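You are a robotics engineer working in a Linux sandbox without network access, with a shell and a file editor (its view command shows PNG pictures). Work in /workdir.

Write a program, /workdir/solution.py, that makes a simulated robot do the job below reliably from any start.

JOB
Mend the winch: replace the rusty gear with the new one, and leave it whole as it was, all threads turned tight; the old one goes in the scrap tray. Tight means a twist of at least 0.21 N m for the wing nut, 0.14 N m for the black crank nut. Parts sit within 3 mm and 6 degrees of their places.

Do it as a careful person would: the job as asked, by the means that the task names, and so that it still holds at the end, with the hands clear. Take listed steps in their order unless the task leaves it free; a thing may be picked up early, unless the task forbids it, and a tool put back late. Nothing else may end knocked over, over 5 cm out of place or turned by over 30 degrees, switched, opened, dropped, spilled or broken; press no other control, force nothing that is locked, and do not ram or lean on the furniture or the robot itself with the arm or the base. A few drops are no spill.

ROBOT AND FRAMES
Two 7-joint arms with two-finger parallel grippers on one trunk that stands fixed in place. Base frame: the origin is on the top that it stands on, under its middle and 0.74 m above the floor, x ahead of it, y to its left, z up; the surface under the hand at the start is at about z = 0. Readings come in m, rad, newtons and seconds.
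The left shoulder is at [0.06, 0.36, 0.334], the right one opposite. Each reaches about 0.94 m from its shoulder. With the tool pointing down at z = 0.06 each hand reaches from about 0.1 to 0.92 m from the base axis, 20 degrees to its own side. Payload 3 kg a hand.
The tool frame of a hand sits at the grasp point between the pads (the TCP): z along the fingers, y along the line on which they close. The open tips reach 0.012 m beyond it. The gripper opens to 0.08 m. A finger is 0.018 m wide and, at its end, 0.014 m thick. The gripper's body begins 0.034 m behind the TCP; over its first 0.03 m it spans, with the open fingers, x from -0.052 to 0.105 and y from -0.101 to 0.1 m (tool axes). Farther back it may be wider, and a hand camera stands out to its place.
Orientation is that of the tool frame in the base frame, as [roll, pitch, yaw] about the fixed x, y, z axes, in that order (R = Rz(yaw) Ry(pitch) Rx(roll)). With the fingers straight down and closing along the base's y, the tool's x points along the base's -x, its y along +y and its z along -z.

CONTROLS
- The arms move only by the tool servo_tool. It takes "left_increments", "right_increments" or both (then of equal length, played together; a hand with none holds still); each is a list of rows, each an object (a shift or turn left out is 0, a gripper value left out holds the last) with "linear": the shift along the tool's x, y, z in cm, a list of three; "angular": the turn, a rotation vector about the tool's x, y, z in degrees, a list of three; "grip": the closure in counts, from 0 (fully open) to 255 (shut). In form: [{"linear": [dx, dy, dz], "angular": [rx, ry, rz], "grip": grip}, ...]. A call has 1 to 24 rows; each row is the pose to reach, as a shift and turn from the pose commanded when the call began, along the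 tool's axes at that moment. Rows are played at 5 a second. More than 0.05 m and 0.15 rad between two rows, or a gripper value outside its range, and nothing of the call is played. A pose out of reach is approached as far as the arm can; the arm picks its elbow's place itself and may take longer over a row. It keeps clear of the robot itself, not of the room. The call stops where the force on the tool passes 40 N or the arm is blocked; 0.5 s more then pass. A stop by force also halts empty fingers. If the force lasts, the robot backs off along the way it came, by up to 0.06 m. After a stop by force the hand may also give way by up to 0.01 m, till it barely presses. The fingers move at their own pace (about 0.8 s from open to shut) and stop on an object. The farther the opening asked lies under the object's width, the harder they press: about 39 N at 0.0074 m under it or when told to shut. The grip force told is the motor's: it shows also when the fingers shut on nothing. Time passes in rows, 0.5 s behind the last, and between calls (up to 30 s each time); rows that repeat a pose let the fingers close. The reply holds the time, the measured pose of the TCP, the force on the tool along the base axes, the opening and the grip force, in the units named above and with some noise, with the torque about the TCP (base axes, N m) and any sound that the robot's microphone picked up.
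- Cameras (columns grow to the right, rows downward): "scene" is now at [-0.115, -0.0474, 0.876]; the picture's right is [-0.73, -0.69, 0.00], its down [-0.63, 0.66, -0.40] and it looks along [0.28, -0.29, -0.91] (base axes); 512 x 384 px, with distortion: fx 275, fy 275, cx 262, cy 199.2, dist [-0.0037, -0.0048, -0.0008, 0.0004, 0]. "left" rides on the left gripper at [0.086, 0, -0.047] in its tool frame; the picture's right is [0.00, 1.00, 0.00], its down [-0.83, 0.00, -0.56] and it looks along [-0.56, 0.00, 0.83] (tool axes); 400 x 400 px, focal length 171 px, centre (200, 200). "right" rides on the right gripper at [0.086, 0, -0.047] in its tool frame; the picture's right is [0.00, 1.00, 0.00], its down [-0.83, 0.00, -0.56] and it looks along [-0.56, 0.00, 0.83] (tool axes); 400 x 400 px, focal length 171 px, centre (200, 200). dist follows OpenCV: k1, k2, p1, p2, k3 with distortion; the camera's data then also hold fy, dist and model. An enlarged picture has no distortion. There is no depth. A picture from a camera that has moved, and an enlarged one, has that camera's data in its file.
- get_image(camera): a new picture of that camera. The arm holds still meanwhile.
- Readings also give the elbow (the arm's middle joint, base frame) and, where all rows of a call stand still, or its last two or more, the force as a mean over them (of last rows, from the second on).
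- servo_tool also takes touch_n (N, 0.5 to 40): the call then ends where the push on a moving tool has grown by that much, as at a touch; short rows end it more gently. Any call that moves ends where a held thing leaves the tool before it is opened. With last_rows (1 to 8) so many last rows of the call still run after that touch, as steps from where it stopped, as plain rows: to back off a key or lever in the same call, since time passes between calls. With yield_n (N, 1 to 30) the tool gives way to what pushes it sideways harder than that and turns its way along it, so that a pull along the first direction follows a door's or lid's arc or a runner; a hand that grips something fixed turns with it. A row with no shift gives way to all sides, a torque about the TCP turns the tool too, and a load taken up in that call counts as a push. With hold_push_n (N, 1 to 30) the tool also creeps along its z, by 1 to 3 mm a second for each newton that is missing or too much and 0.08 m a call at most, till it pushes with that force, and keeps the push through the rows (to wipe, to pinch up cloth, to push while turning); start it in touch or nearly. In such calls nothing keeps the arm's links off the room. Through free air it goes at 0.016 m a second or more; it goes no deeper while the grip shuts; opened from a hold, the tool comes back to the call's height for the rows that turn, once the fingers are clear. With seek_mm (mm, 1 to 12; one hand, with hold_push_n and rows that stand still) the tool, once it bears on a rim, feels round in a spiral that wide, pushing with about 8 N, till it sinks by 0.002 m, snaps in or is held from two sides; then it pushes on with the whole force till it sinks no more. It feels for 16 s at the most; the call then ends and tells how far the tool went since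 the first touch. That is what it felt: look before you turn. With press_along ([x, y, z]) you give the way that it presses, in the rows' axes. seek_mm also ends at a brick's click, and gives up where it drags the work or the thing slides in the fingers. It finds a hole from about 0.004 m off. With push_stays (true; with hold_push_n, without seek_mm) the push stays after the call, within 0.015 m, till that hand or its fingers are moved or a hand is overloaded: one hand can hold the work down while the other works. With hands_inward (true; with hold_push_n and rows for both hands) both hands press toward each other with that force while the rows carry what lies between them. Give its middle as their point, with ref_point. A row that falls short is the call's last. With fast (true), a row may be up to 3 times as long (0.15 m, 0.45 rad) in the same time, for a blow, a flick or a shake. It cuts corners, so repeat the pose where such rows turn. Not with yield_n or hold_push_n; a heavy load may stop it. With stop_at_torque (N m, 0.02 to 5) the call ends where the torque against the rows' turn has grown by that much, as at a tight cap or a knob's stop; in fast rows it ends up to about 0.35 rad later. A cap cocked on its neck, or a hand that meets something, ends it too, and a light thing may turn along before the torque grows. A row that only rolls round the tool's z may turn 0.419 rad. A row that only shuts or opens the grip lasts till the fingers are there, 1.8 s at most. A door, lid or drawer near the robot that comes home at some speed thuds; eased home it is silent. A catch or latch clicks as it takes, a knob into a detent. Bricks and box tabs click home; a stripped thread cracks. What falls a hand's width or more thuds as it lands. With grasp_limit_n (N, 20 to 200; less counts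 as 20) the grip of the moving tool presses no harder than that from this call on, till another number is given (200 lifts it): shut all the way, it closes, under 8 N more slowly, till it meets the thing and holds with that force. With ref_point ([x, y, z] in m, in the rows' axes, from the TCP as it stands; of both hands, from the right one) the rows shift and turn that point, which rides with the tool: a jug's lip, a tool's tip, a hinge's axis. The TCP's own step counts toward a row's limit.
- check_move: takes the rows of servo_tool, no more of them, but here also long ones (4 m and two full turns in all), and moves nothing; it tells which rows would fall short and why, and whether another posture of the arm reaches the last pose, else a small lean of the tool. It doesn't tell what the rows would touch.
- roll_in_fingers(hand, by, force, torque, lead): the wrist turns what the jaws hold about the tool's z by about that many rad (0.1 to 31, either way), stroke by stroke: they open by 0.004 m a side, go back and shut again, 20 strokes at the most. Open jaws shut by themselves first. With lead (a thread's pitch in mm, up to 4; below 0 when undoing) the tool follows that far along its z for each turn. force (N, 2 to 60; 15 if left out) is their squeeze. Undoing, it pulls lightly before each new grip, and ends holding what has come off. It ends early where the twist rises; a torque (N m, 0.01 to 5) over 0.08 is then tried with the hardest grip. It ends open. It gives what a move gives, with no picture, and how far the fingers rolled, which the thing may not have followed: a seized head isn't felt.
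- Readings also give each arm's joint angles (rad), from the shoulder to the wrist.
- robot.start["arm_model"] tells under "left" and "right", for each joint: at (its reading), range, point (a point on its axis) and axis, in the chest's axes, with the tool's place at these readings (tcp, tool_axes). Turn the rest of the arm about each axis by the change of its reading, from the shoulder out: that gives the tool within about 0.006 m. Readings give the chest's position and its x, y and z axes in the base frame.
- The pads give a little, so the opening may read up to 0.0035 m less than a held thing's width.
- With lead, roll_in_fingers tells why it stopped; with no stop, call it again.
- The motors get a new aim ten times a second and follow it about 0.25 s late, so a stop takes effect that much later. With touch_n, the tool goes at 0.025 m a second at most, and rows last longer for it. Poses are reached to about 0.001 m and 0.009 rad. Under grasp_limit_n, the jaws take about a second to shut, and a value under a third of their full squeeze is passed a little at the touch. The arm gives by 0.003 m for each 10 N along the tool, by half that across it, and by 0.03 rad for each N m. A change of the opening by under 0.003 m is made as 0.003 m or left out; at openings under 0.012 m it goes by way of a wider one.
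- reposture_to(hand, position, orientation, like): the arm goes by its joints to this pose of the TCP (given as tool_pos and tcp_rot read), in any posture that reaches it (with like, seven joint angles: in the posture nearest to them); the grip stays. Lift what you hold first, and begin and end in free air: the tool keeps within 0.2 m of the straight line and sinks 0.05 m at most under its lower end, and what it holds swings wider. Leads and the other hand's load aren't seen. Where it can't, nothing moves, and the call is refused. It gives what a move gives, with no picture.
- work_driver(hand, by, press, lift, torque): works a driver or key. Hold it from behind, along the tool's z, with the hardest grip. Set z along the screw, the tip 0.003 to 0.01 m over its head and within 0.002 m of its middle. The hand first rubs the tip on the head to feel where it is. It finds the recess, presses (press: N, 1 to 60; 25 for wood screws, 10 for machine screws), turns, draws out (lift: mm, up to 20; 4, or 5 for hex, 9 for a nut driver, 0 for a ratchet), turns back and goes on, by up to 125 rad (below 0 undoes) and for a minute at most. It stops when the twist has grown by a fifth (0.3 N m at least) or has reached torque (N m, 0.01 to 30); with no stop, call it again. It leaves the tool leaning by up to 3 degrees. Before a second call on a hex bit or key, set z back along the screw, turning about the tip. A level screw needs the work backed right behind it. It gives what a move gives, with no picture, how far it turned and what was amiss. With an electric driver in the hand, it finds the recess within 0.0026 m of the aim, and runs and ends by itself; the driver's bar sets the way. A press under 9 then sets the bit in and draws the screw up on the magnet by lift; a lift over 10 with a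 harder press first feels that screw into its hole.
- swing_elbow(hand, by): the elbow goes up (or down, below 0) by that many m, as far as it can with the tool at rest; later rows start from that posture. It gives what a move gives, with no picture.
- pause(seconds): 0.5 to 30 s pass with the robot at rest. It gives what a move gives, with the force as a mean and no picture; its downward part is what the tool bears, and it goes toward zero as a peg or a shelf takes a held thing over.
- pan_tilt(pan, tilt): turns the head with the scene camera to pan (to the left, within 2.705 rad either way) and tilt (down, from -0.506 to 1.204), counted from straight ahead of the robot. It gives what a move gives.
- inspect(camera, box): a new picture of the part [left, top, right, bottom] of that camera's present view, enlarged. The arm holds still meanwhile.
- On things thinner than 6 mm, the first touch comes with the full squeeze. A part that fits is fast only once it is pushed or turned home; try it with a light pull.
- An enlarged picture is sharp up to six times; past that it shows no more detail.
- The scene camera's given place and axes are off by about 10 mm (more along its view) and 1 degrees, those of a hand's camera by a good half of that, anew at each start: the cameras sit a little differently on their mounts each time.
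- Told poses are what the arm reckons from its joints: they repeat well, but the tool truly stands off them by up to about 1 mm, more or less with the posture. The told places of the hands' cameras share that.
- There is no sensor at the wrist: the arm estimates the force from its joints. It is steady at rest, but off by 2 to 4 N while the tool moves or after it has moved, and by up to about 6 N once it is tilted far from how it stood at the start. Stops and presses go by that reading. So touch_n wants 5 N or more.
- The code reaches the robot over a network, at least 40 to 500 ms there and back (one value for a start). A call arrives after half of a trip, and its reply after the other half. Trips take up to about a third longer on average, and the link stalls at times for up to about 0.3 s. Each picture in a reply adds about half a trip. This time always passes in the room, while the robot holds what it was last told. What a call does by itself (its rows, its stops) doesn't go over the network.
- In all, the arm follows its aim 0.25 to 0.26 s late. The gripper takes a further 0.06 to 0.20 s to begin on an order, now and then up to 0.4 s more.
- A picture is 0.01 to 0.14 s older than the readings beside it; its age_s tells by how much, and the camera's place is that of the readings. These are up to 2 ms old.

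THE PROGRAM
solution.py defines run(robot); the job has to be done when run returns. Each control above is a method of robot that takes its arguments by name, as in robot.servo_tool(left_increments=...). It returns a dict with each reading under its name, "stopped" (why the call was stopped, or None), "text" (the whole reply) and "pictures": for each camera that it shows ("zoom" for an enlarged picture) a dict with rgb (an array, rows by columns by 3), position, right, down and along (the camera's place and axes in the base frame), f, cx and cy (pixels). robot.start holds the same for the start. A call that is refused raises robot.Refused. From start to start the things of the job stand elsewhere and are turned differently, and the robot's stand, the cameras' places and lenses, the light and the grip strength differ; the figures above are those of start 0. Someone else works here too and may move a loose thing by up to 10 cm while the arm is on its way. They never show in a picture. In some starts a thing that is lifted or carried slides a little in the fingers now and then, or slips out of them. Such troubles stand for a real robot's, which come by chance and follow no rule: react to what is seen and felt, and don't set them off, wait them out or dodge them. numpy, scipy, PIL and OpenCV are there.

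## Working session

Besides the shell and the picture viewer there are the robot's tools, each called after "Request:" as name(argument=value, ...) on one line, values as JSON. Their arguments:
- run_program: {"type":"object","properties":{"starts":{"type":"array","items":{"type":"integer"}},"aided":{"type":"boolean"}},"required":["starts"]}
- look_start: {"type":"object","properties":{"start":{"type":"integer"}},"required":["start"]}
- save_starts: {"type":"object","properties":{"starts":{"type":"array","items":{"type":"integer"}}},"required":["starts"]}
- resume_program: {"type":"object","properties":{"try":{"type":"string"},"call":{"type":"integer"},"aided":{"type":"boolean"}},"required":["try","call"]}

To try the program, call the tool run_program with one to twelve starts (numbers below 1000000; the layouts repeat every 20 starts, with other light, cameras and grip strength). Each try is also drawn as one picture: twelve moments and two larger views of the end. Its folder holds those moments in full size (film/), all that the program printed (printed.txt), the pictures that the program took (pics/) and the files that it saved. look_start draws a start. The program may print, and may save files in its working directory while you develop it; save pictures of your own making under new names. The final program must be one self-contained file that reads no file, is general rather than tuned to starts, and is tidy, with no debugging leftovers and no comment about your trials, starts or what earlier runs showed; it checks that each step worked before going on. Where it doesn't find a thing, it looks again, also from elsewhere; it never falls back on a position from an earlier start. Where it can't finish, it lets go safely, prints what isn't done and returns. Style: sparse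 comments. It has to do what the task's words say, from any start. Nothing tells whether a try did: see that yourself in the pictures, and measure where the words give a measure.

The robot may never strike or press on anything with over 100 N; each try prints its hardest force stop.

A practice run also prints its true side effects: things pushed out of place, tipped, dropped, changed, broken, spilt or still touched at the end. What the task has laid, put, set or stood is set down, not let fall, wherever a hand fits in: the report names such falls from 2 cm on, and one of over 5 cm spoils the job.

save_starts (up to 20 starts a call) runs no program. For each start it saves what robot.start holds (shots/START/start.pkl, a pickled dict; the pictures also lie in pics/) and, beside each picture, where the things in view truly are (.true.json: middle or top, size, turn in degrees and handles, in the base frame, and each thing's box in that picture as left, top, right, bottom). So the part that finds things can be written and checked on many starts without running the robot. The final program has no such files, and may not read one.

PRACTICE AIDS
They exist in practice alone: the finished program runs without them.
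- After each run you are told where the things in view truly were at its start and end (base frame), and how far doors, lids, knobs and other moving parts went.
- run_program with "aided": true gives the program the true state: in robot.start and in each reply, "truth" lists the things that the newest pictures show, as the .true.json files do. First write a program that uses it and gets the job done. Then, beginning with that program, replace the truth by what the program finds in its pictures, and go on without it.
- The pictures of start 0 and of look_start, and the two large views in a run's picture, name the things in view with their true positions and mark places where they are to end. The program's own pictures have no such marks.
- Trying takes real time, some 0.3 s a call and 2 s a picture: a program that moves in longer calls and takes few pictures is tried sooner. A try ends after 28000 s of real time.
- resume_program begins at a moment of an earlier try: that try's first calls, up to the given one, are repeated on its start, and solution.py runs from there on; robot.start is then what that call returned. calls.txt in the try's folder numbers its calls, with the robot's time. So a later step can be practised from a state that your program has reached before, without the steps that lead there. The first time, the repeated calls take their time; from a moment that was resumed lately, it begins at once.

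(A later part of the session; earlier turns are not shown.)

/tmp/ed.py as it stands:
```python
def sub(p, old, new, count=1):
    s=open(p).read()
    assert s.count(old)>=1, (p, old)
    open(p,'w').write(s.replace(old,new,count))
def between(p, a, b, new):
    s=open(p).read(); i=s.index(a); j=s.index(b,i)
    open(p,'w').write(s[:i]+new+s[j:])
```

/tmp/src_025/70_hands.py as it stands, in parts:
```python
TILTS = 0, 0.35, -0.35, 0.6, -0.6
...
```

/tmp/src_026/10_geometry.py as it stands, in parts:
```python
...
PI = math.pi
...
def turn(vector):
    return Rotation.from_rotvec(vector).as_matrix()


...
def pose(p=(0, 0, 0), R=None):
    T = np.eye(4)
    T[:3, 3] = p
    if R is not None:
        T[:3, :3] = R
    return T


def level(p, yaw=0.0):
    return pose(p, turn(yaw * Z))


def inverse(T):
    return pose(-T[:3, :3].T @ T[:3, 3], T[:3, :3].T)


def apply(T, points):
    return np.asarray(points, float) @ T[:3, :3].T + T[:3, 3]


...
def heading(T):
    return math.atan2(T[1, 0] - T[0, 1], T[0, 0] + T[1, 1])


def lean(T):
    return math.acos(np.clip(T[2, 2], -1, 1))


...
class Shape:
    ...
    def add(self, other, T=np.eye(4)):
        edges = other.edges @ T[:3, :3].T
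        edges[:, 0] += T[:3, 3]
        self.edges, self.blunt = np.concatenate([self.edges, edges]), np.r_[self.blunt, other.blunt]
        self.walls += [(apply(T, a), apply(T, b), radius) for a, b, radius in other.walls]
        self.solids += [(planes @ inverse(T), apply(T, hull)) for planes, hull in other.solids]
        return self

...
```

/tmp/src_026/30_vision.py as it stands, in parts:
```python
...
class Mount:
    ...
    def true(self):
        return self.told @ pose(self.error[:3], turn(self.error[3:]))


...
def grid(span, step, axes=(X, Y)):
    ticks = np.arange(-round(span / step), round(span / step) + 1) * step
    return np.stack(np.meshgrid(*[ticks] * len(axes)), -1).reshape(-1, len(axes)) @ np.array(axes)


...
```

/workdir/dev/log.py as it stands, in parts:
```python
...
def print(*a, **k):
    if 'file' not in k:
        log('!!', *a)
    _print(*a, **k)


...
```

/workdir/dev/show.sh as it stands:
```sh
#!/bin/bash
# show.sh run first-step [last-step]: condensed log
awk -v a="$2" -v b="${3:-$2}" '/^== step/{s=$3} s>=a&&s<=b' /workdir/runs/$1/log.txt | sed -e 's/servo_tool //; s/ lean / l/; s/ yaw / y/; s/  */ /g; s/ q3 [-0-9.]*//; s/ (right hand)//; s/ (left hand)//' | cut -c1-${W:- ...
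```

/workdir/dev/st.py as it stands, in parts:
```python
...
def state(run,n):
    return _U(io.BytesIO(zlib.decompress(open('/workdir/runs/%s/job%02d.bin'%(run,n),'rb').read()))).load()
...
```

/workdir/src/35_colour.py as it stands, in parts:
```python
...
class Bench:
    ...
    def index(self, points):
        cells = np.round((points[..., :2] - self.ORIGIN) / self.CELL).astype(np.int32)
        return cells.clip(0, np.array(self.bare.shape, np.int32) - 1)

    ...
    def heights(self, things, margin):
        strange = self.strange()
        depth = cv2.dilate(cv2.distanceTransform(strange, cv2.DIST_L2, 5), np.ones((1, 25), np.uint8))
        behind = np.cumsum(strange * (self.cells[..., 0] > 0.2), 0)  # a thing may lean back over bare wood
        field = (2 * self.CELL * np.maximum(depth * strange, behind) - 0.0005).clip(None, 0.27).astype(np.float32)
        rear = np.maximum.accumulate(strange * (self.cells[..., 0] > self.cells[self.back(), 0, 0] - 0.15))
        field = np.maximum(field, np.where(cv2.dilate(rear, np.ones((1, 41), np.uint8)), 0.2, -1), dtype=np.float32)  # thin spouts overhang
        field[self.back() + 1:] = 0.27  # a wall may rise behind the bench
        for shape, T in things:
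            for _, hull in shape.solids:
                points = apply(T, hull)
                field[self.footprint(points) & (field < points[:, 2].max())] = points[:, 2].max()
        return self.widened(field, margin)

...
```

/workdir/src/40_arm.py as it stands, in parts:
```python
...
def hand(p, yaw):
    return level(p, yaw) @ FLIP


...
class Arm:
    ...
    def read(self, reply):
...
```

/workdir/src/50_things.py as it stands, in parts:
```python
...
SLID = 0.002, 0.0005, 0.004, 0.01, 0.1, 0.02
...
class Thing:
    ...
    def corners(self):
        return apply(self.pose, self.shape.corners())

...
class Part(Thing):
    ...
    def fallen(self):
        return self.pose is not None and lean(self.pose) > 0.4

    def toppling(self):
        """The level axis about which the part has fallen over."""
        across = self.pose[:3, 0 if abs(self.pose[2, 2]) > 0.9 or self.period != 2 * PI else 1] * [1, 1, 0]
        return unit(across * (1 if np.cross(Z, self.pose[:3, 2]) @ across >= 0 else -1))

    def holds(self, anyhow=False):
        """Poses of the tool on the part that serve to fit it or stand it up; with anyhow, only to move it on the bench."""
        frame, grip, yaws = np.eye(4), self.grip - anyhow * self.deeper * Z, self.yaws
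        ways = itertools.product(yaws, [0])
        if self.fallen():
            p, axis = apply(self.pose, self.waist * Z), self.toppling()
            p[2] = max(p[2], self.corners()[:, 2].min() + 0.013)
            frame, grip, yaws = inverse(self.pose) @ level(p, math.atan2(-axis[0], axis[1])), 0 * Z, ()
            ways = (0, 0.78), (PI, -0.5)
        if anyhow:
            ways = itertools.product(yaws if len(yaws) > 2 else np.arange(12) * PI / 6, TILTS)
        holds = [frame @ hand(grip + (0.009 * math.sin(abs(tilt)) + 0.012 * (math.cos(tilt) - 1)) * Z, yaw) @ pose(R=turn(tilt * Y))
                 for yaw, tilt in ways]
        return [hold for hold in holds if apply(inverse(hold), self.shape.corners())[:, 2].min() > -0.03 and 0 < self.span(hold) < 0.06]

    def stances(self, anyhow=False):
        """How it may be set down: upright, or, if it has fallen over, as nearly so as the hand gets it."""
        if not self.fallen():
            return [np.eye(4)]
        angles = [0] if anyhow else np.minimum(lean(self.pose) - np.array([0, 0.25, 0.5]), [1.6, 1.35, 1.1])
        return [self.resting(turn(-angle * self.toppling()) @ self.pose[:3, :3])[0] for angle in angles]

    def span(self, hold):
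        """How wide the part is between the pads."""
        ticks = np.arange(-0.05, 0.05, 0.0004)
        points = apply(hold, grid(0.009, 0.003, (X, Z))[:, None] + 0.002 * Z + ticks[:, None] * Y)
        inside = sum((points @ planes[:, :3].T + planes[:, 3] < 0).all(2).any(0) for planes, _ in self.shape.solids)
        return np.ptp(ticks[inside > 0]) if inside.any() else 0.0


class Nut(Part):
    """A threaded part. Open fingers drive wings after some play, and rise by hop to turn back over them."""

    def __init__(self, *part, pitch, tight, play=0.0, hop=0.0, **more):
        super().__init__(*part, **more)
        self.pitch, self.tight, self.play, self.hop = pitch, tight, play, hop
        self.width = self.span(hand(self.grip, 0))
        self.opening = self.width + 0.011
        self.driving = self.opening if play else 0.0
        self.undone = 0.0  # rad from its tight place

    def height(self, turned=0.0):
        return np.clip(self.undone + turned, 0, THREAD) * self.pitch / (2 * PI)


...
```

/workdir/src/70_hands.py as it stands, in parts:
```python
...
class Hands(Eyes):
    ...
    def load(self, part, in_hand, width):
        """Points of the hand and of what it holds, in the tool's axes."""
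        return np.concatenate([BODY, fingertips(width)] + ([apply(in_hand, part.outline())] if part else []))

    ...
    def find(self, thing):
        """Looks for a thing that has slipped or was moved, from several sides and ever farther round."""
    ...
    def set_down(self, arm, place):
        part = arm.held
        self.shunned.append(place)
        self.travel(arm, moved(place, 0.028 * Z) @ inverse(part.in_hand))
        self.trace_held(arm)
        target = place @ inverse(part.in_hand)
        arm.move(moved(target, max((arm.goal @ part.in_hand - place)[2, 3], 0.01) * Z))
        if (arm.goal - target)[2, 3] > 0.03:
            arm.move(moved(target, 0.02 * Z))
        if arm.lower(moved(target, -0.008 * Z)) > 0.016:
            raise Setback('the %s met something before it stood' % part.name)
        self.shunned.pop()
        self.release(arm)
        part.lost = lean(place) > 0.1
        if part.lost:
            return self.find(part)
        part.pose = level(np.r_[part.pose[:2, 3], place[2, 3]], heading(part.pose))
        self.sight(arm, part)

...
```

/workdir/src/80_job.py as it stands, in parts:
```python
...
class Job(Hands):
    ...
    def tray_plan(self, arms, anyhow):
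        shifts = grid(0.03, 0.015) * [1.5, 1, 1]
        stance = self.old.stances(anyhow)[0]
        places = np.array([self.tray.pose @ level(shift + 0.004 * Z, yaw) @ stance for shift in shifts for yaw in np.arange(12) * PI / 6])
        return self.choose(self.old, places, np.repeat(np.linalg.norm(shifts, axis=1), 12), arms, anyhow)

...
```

```bash
cd /workdir; cat > dev/brief.sh <<'E'
#!/bin/bash
# brief.sh run first [last]: plans, troubles, stops and truth of one part (P=regex)
W=400 /workdir/dev/show.sh $1 $2 ${3:-$2} | grep -E "^==|^!!|plan |second|now |STOP|SLID|slid True|fall short|> (find|grasp|set_down)|touch=8|T (${P:-xxx})" | sed -E 's/ tq [-0-9.]*//; s/ q7.* ey [-0-9.]*//; s/the commanded pose.*//' | awk '!(/^ T/ && $0==last){print} /^ T/{last=$0}' | cut -c1-${C:-150}
E
chmod +x dev/brief.sh; P='wing' dev/brief.sh 039_start171 1;  P='new gear' dev/brief.sh 039_start171 2
```

```text
== step 1 wings[0] after call 318
 plan ('right', '[0.0 0.0 24.0] y0.0 l0.0', '[430.0 280.0 0.0] yaw 120.0 lean 0.0')
 > grasp right wing nut 
 T wing nut [0.429, 0.281, 0.01] y-60.0 t0 z0.0 & [0.489, 0.241, 0.01] y-90.0 t0 z0.0
 #328 right=8 touch=8 t733 [429.3 280.2 23.8] y119.4 l0.1 f[-1. 2. -0.] w 16.8
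 T wing nut [0.345, 0.039, 0.316] y-81.0 t0 z0.306 & [0.489, 0.241, 0.01] y-90.0 t0 z0.0
 SLID? wing nut [-0.6 -0.1 4.2] tilt 32 vs 30.1
 SLID? wing nut [-0.5 0.5 3.5] tilt 42 vs 40.0
 T wing nut [0.433, -0.496, 0.105] y-143.0 t42 z0.087 & [0.489, 0.241, 0.01] y-90.0 t0 z0.0
 > find wing nut
 T wing nut [0.425, -0.503, 0.01] y-140.0 t0 z0.0 & [0.489, 0.241, 0.01] y-90.0 t0 z0.0
 > second_look right wing nut 
 second 0.72 [424.5 -503.2 0.1] y40.2 l0.0
 now [424.5 -503.2 0.1] y40.2 l0.0
 plan ('right', '[0.0 0.0 24.0] y0.0 l0.0', '[213.6 147.3 58.0] yaw 122.5 lean 0.0')
 > grasp right wing nut 
 #364 right=8 touch=8 t798 [424.5 -502.8 23.4] y39.6 l0.2 f[ 0. 1. -2.] w 16.0
 plan ('right', '[0.2 0.0 23.5] y0.0 l0.2', '[430.0 -500.0 0.0] yaw 30.0 lean 0.0')
 > set_down right 
 T wing nut [0.43, -0.499, 0.037] y-150.0 t0 z0.028 & [0.489, 0.241, 0.01] y-90.0 t0 z0.0
 #371 right=11 touch=6 t808 [429.9 -499.5 23.6] y30.0 l0.1 f[ 1. 1. -1.] w 2.2 STOP row 11: touch; line
 T wing nut [0.43, -0.5, 0.01] y-150.0 t0 z0.0 & [0.489, 0.241, 0.01] y-90.0 t0 z0.0
 T wing nut [0.43, -0.499, 0.01] y-150.0 t0 z0.0 & [0.489, 0.241, 0.01] y-90.0 t0 z0.0
!! 1 wings[0] ok [430.0 -499.8 0.0] y29.5 l0.0
== step 2 new after call 375
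 plan ('right', '[0.0 0.0 85.0] y90.0 l0.0', '[390.0 -20.0 0.0] yaw 0.0 lean 0.0')
 > grasp right new gear 
 #381 right=15 touch=8 t827 [408.4 -19.0 85.2] y97.0 l0.2 f[-1. 2. -1.] w 30.4
 T new gear [0.421, -0.262, 0.072] y-144.0 t11 z0.025
 T new gear [0.423, -0.381, 0.063] y-163.0 t17 z0.016
 T new gear [0.426, -0.498, 0.082] y178.0 t23 z0.034
 > find new gear
 T new gear [0.447, -0.478, 0.013] y141.0 t93 z-0.011
 > second_look right new gear 
 second 0.67 [422.3 -513.4 15.0] y138.5 l93.4
 now [422.3 -513.4 15.0] y138.5 l93.4
 plan None
 plan ('right', '[-0.2 1.5 61.9] y-53.6 l93.4', '[553.2 -498.8 15.2] yaw -11.5 lean 93.4')
 > grasp right new gear 
 #416 right=8 touch=8 t881 [458.6 -463.1 16.9] y85.2 l7.3 f[-1. 1. -0.] w 46.8 STOP row 8: touch; line
!! setback the fingers came down on something beside the new gear
 now [422.2 -513.7 15.0] y131.0 l93.0
 plan None
 plan ('right', '[-0.4 1.5 61.9] y-45.8 l93.0', '[553.2 -498.6 14.8] yaw -19.0 lean 93.0')
 > grasp right new gear 
 #429 right=8 touch=8 t900 [459.0 -462.5 13.4] y85.5 l1.9 f[1. 3. 1.] w 47.8
 SLID? new gear [ 2.6 -9.1 0.5] tilt 94 vs 93.2
 > set_down right 
 SLID? new gear [ 3.3 -8.6 0.5] tilt 93 vs 93.1
 T new gear [0.539, -0.544, 0.141] y19.0 t93 z0.12
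 T new gear [0.54, -0.544, 0.141] y19.0 t93 z0.119
 SLID? new gear [ 2.5 -8.9 -0.3] tilt 93 vs 93.1
 SLID? new gear [ 3.4 -8.6 0.2] tilt 93 vs 93.0
 #438 right=8 touch=6 t920 [548.1 -561.2 13.5] y-64.3 l0.2 f[-0. 2. -2.] w 20.0 STOP row 8: touch; line
 SLID? new gear [ 3.5 -8.9 -0.2] tilt 93 vs 93.0
 T new gear [0.54, -0.543, 0.013] y18.0 t93 z-0.009
 > find new gear
 T new gear [0.539, -0.544, 0.012] y13.0 t94 z-0.008
 > second_look right new gear 
 second 0.68 [519.9 -505.2 14.9] y40.3 l93.5
 plan None
 plan ('right', '[0.4 1.4 61.9] y74.5 l93.5', '[534.5 -458.3 15.3] yaw 10.3 lean 93.5')
 > grasp right new gear 
 #461 right=8 touch=8 t956 [547.3 -561.5 13.4] y115.1 l0.8 f[ 1. -0. -1.] w 34.0
 > set_down right 
 T new gear [0.532, -0.501, 0.041] y-13.0 t94 z0.019
 #468 right=11 touch=6 t967 [529.9 -520.3 13.0] y85.1 l0.4 f[-1. -0. -2.] w 20.0 STOP row 10: touch; line
 T new gear [0.532, -0.501, 0.013] y-14.0 t94 z-0.01
 > find new gear
 T new gear [0.53, -0.501, 0.012] y-17.0 t94 z-0.008
 > second_look right new gear 
 second 0.39 [524.9 -541.7 13.6] y172.5 l93.4
 > second_look right new gear 
 second 0.27 [533.7 -444.4 13.6] y-5.7 l92.0
 > second_look right new gear 
 second 0.36 [526.9 -541.2 11.4] y172.0 l89.7
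 > second_look right new gear 
 second 0.61 [533.8 -457.9 13.6] y-3.2 l92.1
 plan ('right', '[0.2 4.4 61.8] y87.8 l63.5', '[510.0 -460.0 0.1] yaw 176.7 lean 0.5')
 > grasp right new gear 
!! setback the new gear is not where it was
 > find new gear
 > second_look right new gear 
 second 0.40 [525.3 -541.4 13.6] y173.3 l93.4
 > second_look right new gear 
 second 0.26 [533.8 -444.2 13.6] y-4.4 l91.7
 > second_look right new gear 
 second 0.35 [527.0 -541.1 11.4] y172.4 l89.4
 > second_look right new gear 
 second 0.68 [533.3 -457.9 15.3] y9.9 l94.1
 now [533.3 -457.9 15.3] y9.9 l94.1
 plan ('right', '[1.0 4.1 61.7] y75.0 l65.4', '[510.1 -460.3 0.6] yaw -171.2 lean 2.6')
 > grasp right new gear 
 #560 right=8 touch=8 t1110 [528.5 -519.6 16.1] y84.6 l28.5 f[-1. -0. 0.] w 35.2
 > set_down right 
 T new gear [0.509, -0.459, 0.139] y-119.0 t2 z0.095
 T new gear [0.509, -0.459, 0.138] y-119.0 t2 z0.094
 #570 right=9 touch=6 t1130 [508.4 -462.7 62.2] y-95.5 l62.8 f[-0. -2. -2.] w 20.2 STOP row 9: touch; line
 T new gear [0.509, -0.458, 0.044] y-119.0 t2 z0.0
 T new gear [0.509, -0.46, 0.044] y-119.0 t0 z0.0
 plan ('right', '[0.0 0.0 85.0] y-150.0 l0.0', '[270.0 58.7 12.0] yaw -117.5 lean 0.0')
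 > grasp right new gear 
 #581 right=15 touch=8 t1149 [509.2 -460.6 85.2] y30.9 l0.2 f[-0. 0. -1.] w 31.2
 plan ('right', '[-0.0 -0.0 85.2] y-150.0 l0.2', '[510.0 -480.0 0.0] yaw 180.0 lean 0.0')
 > set_down right 
 T new gear [0.509, -0.48, 0.071] y-120.0 t0 z0.028
 #588 right=11 touch=6 t1160 [509.4 -480.2 84.9] y30.2 l0.3 f[ 1. -0. -2.] w 16.8 STOP row 11: touch; line
 T new gear [0.51, -0.48, 0.044] y-120.0 t0 z0.0
 T new gear [0.509, -0.48, 0.044] y-120.0 t0 z0.0
!! 2 new ok [509.0 -479.9 -0.0] y-179.9 l0.0
```

```bash
cd /workdir; P='black' dev/brief.sh 039_start171 3 | head -30;  P='winch crank' dev/brief.sh 039_start171 4; P='wing' dev/brief.sh 039_start171 5
```

```text
== step 3 knob after call 592
 plan ('right', '[0.0 0.0 15.5] y0.0 l0.0', '[410.0 160.0 0.0] yaw 90.0 lean 0.0')
 > grasp right black nut 
 #603 right=8 touch=8 t1184 [410.3 181.1 14.7] y90.6 l0.2 f[-0. 2. -2.] w 42.8
 > find black nut
 > second_look right black nut 
 second 0.89 [409.5 -112.2 15.0] y-102.4 l178.8
 now [409.5 -112.2 15.0] y-102.4 l178.8
 plan None
 plan ('right', '[0.1 0.1 2.1] y137.1 l178.8', '[390.1 -40.0 15.1] yaw -42.4 lean 178.8')
 > grasp right black nut 
 #629 right=8 touch=8 t1228 [411.3 -111.4 13.4] y34.8 l1.1 f[2. 0. 0.] w 43.2
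 > set_down right 
 T black crank nut [0.39, -0.041, 0.036] y59.0 t179 z0.028
 #636 right=11 touch=6 t1240 [389.8 -39.7 13.9] y94.5 l0.3 f[-0. 2. -2.] w 28.8 STOP row 10: touch; line
 T black crank nut [0.39, -0.041, 0.008] y59.0 t179 z0.0
 > find black nut
 T black crank nut [0.39, -0.041, 0.008] y59.0 t180 z0.0
 > second_look right black nut 
 second 0.89 [389.8 -41.4 15.2] y-124.8 l179.3
 plan None
 plan ('right', '[0.1 -0.1 2.0] y-141.5 l179.3', '[409.9 160.0 15.0] yaw -154.8 lean 179.3')
 > grasp right black nut 
 #656 right=8 touch=8 t1272 [389.3 -40.3 13.6] y93.4 l0.7 f[0. 1. 0.] w 42.8
 > set_down right 
 T black crank nut [0.41, 0.159, 0.035] y29.0 t179 z0.027
 #663 right=11 touch=6 t1285 [410.6 160.7 13.7] y63.5 l0.3 f[-0. 2. -2.] w 28.8 STOP row 10: touch; line
 T black crank nut [0.41, 0.16, 0.008] y29.0 t179 z0.0
 > find black nut
 T black crank nut [0.41, 0.159, 0.008] y29.0 t180 z0.0
== step 4 crank after call 750
 plan ('right', '[0.0 0.0 18.5] y180.0 l0.0', '[310.0 260.0 0.0] yaw -60.0 lean 0.0')
 > grasp right crank 
 #760 right=8 touch=8 t1436 [310.9 259.1 18.7] y120.2 l0.1 f[ 0. 2. -1.] w 43.0
 T winch crank [0.453, 0.039, 0.1] y-82.0 t40 z0.072
 > find crank
 T winch crank [0.428, 0.048, 0.013] y31.0 t90 z-0.005
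 > second_look right crank 
 second 0.63 [407.3 11.1 15.3] y-62.4 l91.2
 now [407.3 11.1 15.3] y-62.4 l91.2
 plan None
 plan ('right', '[0.0 0.0 20.0] y-92.7 l91.2', '[313.1 281.7 15.7] yaw 177.6 lean 91.2')
 > grasp right crank 
 T winch crank [0.428, 0.048, 0.014] y25.0 t90 z-0.001
 #798 right=8 touch=8 t1515 [400.2 29.1 41.8] y-154.7 l1.7 f[0. 0. 3.] w 30.4 STOP row 3: touch; line
 T winch crank [0.428, 0.048, 0.013] y25.0 t90 z-0.004
!! setback the fingers came down on something beside the crank
 now [408.3 9.9 15.0] y-63.7 l90.6
 plan None
 plan ('right', '[0.0 0.0 20.0] y-91.0 l90.6', '[312.9 281.7 15.4] yaw 176.3 lean 90.6')
 > grasp right crank 
 T winch crank [0.428, 0.049, 0.013] y31.0 t90 z-0.005
 T winch crank [0.428, 0.049, 0.013] y25.0 t90 z-0.004
 #810 right=8 touch=8 t1532 [398.9 32.2 40.8] y-154.8 l2.6 f[1. 2. 1.] w 30.4 STOP row 2: touch; line
 T winch crank [0.429, 0.049, 0.013] y25.0 t90 z-0.004
!! setback the fingers came down on something beside the crank
 now [407.3 13.4 14.9] y-62.0 l92.6
 plan None
 plan ('right', '[0.0 0.0 20.0] y-92.8 l92.6', '[313.0 281.6 16.0] yaw 178.0 lean 92.6')
 > grasp right crank 
 T winch crank [0.429, 0.049, 0.013] y30.0 t90 z-0.005
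 T winch crank [0.429, 0.049, 0.013] y19.0 t90 z-0.003
 #822 right=8 touch=8 t1549 [398.8 32.7 41.5] y-155.6 l0.6 f[-1. 0. 4.] w 30.4 STOP row 2: touch; line
 T winch crank [0.429, 0.049, 0.013] y24.0 t90 z-0.003
!! setback the fingers came down on something beside the crank
 now [406.7 13.6 14.8] y-63.7 l92.2
 plan None
 plan ('right', '[0.0 0.0 20.0] y-92.1 l92.2', '[313.4 281.8 15.9] yaw 176.3 lean 92.2')
 > grasp right crank 
 T winch crank [0.429, 0.048, 0.013] y30.0 t90 z-0.005
 #830 right=4 t1562 [399.5 30.2 41.9] y-156.4 l2.5 f[1. 1. 2.] w 30.4 STOP row 4: the force on the tool passed its limit at 40 N (the readings are fro
 T winch crank [0.429, 0.048, 0.014] y25.0 t90 z-0.002
!! setback the right arm met something on its way
 now [407.6 11.5 14.9] y-65.7 l90.0
 plan None
 plan ('right', '[0.0 0.0 20.0] y-90.6 l90.0', '[313.7 281.9 15.2] yaw 174.3 lean 90.0')
 > grasp right crank 
 T winch crank [0.429, 0.048, 0.013] y31.0 t90 z-0.005
 T winch crank [0.429, 0.049, 0.013] y26.0 t90 z-0.004
 #842 right=8 touch=8 t1578 [400.6 29.5 40.5] y-155.0 l3.2 f[-0. 1. 1.] w 30.4 STOP row 2: touch; line
!! setback the fingers came down on something beside the crank
 now [408.9 11.1 14.8] y-63.2 l92.8
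 plan None
 plan ('right', '[0.0 0.0 20.0] y-92.0 l92.8', '[313.1 281.7 16.1] yaw 176.8 lean 92.8')
 > grasp right crank 
 T winch crank [0.429, 0.049, 0.013] y32.0 t90 z-0.005
 #850 right=4 t1591 [400.5 30.5 41.9] y-153.5 l3.2 f[1. 1. 0.] w 30.4 STOP row 4: the force on the tool passed its limit at 40 N (the readings are fro
 T winch crank [0.429, 0.049, 0.013] y26.0 t90 z-0.004
!! setback the right arm met something on its way
== step 5 wings[1] after call 850
 plan ('right', '[0.0 0.0 24.0] y0.0 l0.0', '[490.0 240.0 0.0] yaw 60.0 lean 0.0')
 > grasp right wing nut 
 #860 right=8 touch=8 t1608 [490.1 240.1 24.3] y89.7 l0.1 f[2. 2. 0.] w 17.4
 > find wing nut
 T wing nut [0.427, -0.582, 0.007] y140.0 t90 z-0.005 & [0.421, 0.052, 0.01] y-115.0 t0 z0.0
 > second_look right wing nut 
 second 0.78 [421.7 51.5 0.1] y65.2 l0.0
 now [421.7 51.5 0.1] y65.2 l0.0
 plan None
 plan None
 plan None
!! 5 wings[1] FAILED there is no way to put the wing nut aside
```

```bash
cd /workdir; python3 - <<'E'
import json,glob
seen=set()
for f in glob.glob('shots/*/*.true.json')+glob.glob('shots/*/pics/*.true.json'):
    for t in json.load(open(f))['things']:
        if t['name'] in('leaflet','oil can','wire brush') and (t['name'],tuple(t['size'])) not in seen:
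            seen.add((t['name'],tuple(t['size']))); print(t['name'],t['size'],t['centre'],t['yaw'])
exec(open('dev/st.py').read())
for r,c in (('035_start171',(.592,-.148)),('035_start178',(.413,-.246)),('035_start161',(.491,-.352)),('035_start177',(.585,.08))):
    j=state(r,9); f=j.heights(margin=0); i=j.bench.index(np.array([*c,0]))
    print(r,(f[i[0]-20:i[0]+6:2,i[1]]*1000).round())
E
```

```text
oil can [0.186, 0.078, 0.186] [0.63, 0.58, 0.093] -75.0
leaflet [0.42, 0.193, 0.265] [0.599, 0.17, 0.133] -84.0
wire brush [0.266, 0.03, 0.04] [0.57, -0.72, 0.02] -98.0
035_start171 [ -0.  -0.  30.  50.  70.  87. 107. 127. 147. 167. 200. 207. 227.]
035_start178 [ -0.  28.  43.  63.  83. 103. 123. 143. 163. 183. 200. 210. 230.]
035_start161 [ -0.  -0.  35.  53.  73.  93. 113. 133. 153. 173. 193. 207. 220.]
035_start177 [ -0.  10.  30.  50.  70.  90. 110. 130. 150. 170. 190. 210. 230.]
```

```bash
cd /workdir; python3 - <<'E'
exec(open('/tmp/ed.py').read())
between('src/50_things.py', "    def holds(self, anyhow=False):\n        \"\"\"Poses of the tool on the part", "    def stances(self", '''    def holds(self, anyhow=False):
        """Poses of the tool on the part that serve to fit it or stand it up; with anyhow, only to move it on the bench."""
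        frame, grip, ways = np.eye(4), self.grip - anyhow * self.deeper * Z, itertools.product(self.yaws, [0])
        if self.fallen():
            p, axis = apply(self.pose, self.waist * Z), self.toppling()
            p[2] = max(p[2], self.corners()[:, 2].min() + 0.013)
            frame, grip, ways = inverse(self.pose) @ level(p, math.atan2(-axis[0], axis[1])), 0 * Z, ((0, 0.78), (PI, -0.5))
        if anyhow:
            ways = itertools.product(self.yaws if len(self.yaws) > 2 and not self.fallen() else np.arange(4) * PI / 2, TILTS)
        holds = [frame @ hand(grip + (0.009 * math.sin(abs(tilt)) + 0.012 * (math.cos(tilt) - 1)) * Z, yaw) @ pose(R=turn(tilt * Y))
                 for yaw, tilt in ways]
        return [hold @ pose(self.fallen() * np.mean(self.sides(hold)) * Y) for hold in holds
                if apply(inverse(hold), self.shape.corners())[:, 2].min() > -0.03 and 0 < self.span(hold) < 0.06]

''')
between('src/50_things.py', "    def span(self, hold):", "\n\nclass Nut", '''    def sides(self, hold):
        """Where along their way the pads meet the part."""
        ticks = np.arange(-0.05, 0.05, 0.0004)
        points = apply(hold, grid(0.009, 0.003, (X, Z))[:, None] + 0.002 * Z + ticks[:, None] * Y)
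        inside = sum((points @ planes[:, :3].T + planes[:, 3] < 0).all(2).any(0) for planes, _ in self.shape.solids)
        return ticks[inside > 0][[0, -1]] if inside.any() else np.zeros(2)

    def span(self, hold):
        return np.ptp(self.sides(hold))
''')
sub('src/70_hands.py', """        part.lost = lean(place) > 0.1
        if part.lost:
            return self.find(part)
        part.pose = level(np.r_[part.pose[:2, 3], place[2, 3]], heading(part.pose))
""", """        if lean(place) < 0.6:  # it settles on its foot
            part.pose = level(np.r_[part.pose[:2, 3], place[2, 3] * (lean(place) < 0.1)], heading(part.pose))
""")
sub('src/80_job.py', """        shifts = grid(0.03, 0.015) * [1.5, 1, 1]
""", """        shifts, anyhow = grid(0.03, 0.015) * [1.5, 1, 1], anyhow or self.old.fallen()
""")
sub('src/35_colour.py', "field = (2 * self.CELL * np.maximum(depth * strange, behind) - 0.0005)", "field = (self.CELL * np.maximum(2 * depth * strange, 2.8 * behind) - 0.0005)")
E
cat /tmp/f6.py; ls runs | awk -F_start '{print $2%20, $0}' | sort -n -k1,1 -k2,2r | awk '!s[$1]++{printf "%s ", $2}'
```

```text
import sys,time; sys.path.insert(0,'/workdir/dev')
from st import *
ims=[]
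for run in sys.argv[1:]:
    job=state(run,2); w=job.winch; job.shunned=[]; job.origin=w.pose
    for a in job.arms: a.bumps=0
    marks=[]
    job.feasible=lambda arm,strain,*a: (print('    strain %.3f'%strain) if strain>.005 else None) or strain<0.03
    def slide(places,costs):
        arm,hold,place=job.plan_slide(places,costs)
        print('  ',arm.side,pp(hold@FLIP),'->',pp(place),'bends',np.degrees(np.ravel(w.bends(place[None],hold))).round(),len(places))
        marks.extend((w.sweep(place,hold)@hold)[:,:3,3])
        w.pose=place
    job.slide_winch=slide
    print(run,pp(w.pose)); t=time.time()
    job.make_room(); t=time.time()-t
    im=fieldmap(job.heights(margin=0),marks,box=(-.05,.6,-.6,.6),sc=2)
    cv2.putText(im,run+' '+job.arm.side,(5,15),0,0.5,(255,255,255))
    if marks:
        ims.append(im); print('   %.1fs'%t, job.arm.side)
        w.pose=w.pose@level([.004,-.006,0],.04)
        job.put_back()
sheet(ims,3)
030_start120 035_start161 026_start102 035_start163 035_start164 029_start105 030_start126 030_start127 031_start128 030_start129 026_start110 039_start171 026_start112 036_start173 035_start174 030_start135 026_start116 035_start177 035_start178 031_start139 
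```

```bash
cd /workdir && wc -l src/*.py && ls dev && ls | head -50 && cat /tmp/f6.py
```

```text
  170 src/10_geometry.py
   79 src/20_shapes.py
  231 src/30_vision.py
  100 src/35_colour.py
  252 src/40_arm.py
  179 src/50_things.py
  165 src/60_eyes.py
  252 src/70_hands.py
  377 src/80_job.py
 1805 total
base.py
brief.sh
build.sh
ctx.sh
geo.py
lay.py
lib.py
log.py
mont.py
resume.py
shapes_param.py
show.sh
st.py
sum.sh
surv.py
x_cal.py
x_drop.py
x_hull.py
x_reach.py
x_read.py
x_rep.py
x_survey.py
x_twist.py
__pycache__
dev
pics
runs
shots
solution.py
src
start0
import sys,time; sys.path.insert(0,'/workdir/dev')
from st import *
ims=[]
for run in sys.argv[1:]:
    job=state(run,2); w=job.winch; job.shunned=[]; job.origin=w.pose
    for a in job.arms: a.bumps=0
    marks=[]
    job.feasible=lambda arm,strain,*a: (print('    strain %.3f'%strain) if strain>.005 else None) or strain<0.03
    def slide(places,costs):
        arm,hold,place=job.plan_slide(places,costs)
        print('  ',arm.side,pp(hold@FLIP),'->',pp(place),'bends',np.degrees(np.ravel(w.bends(place[None],hold))).round(),len(places))
        marks.extend((w.sweep(place,hold)@hold)[:,:3,3])
        w.pose=place
    job.slide_winch=slide
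    print(run,pp(w.pose)); t=time.time()
    job.make_room(); t=time.time()-t
    im=fieldmap(job.heights(margin=0),marks,box=(-.05,.6,-.6,.6),sc=2)
    cv2.putText(im,run+' '+job.arm.side,(5,15),0,0.5,(255,255,255))
    if marks:
        ims.append(im); print('   %.1fs'%t, job.arm.side)
        w.pose=w.pose@level([.004,-.006,0],.04)
        job.put_back()
sheet(ims,3)
```

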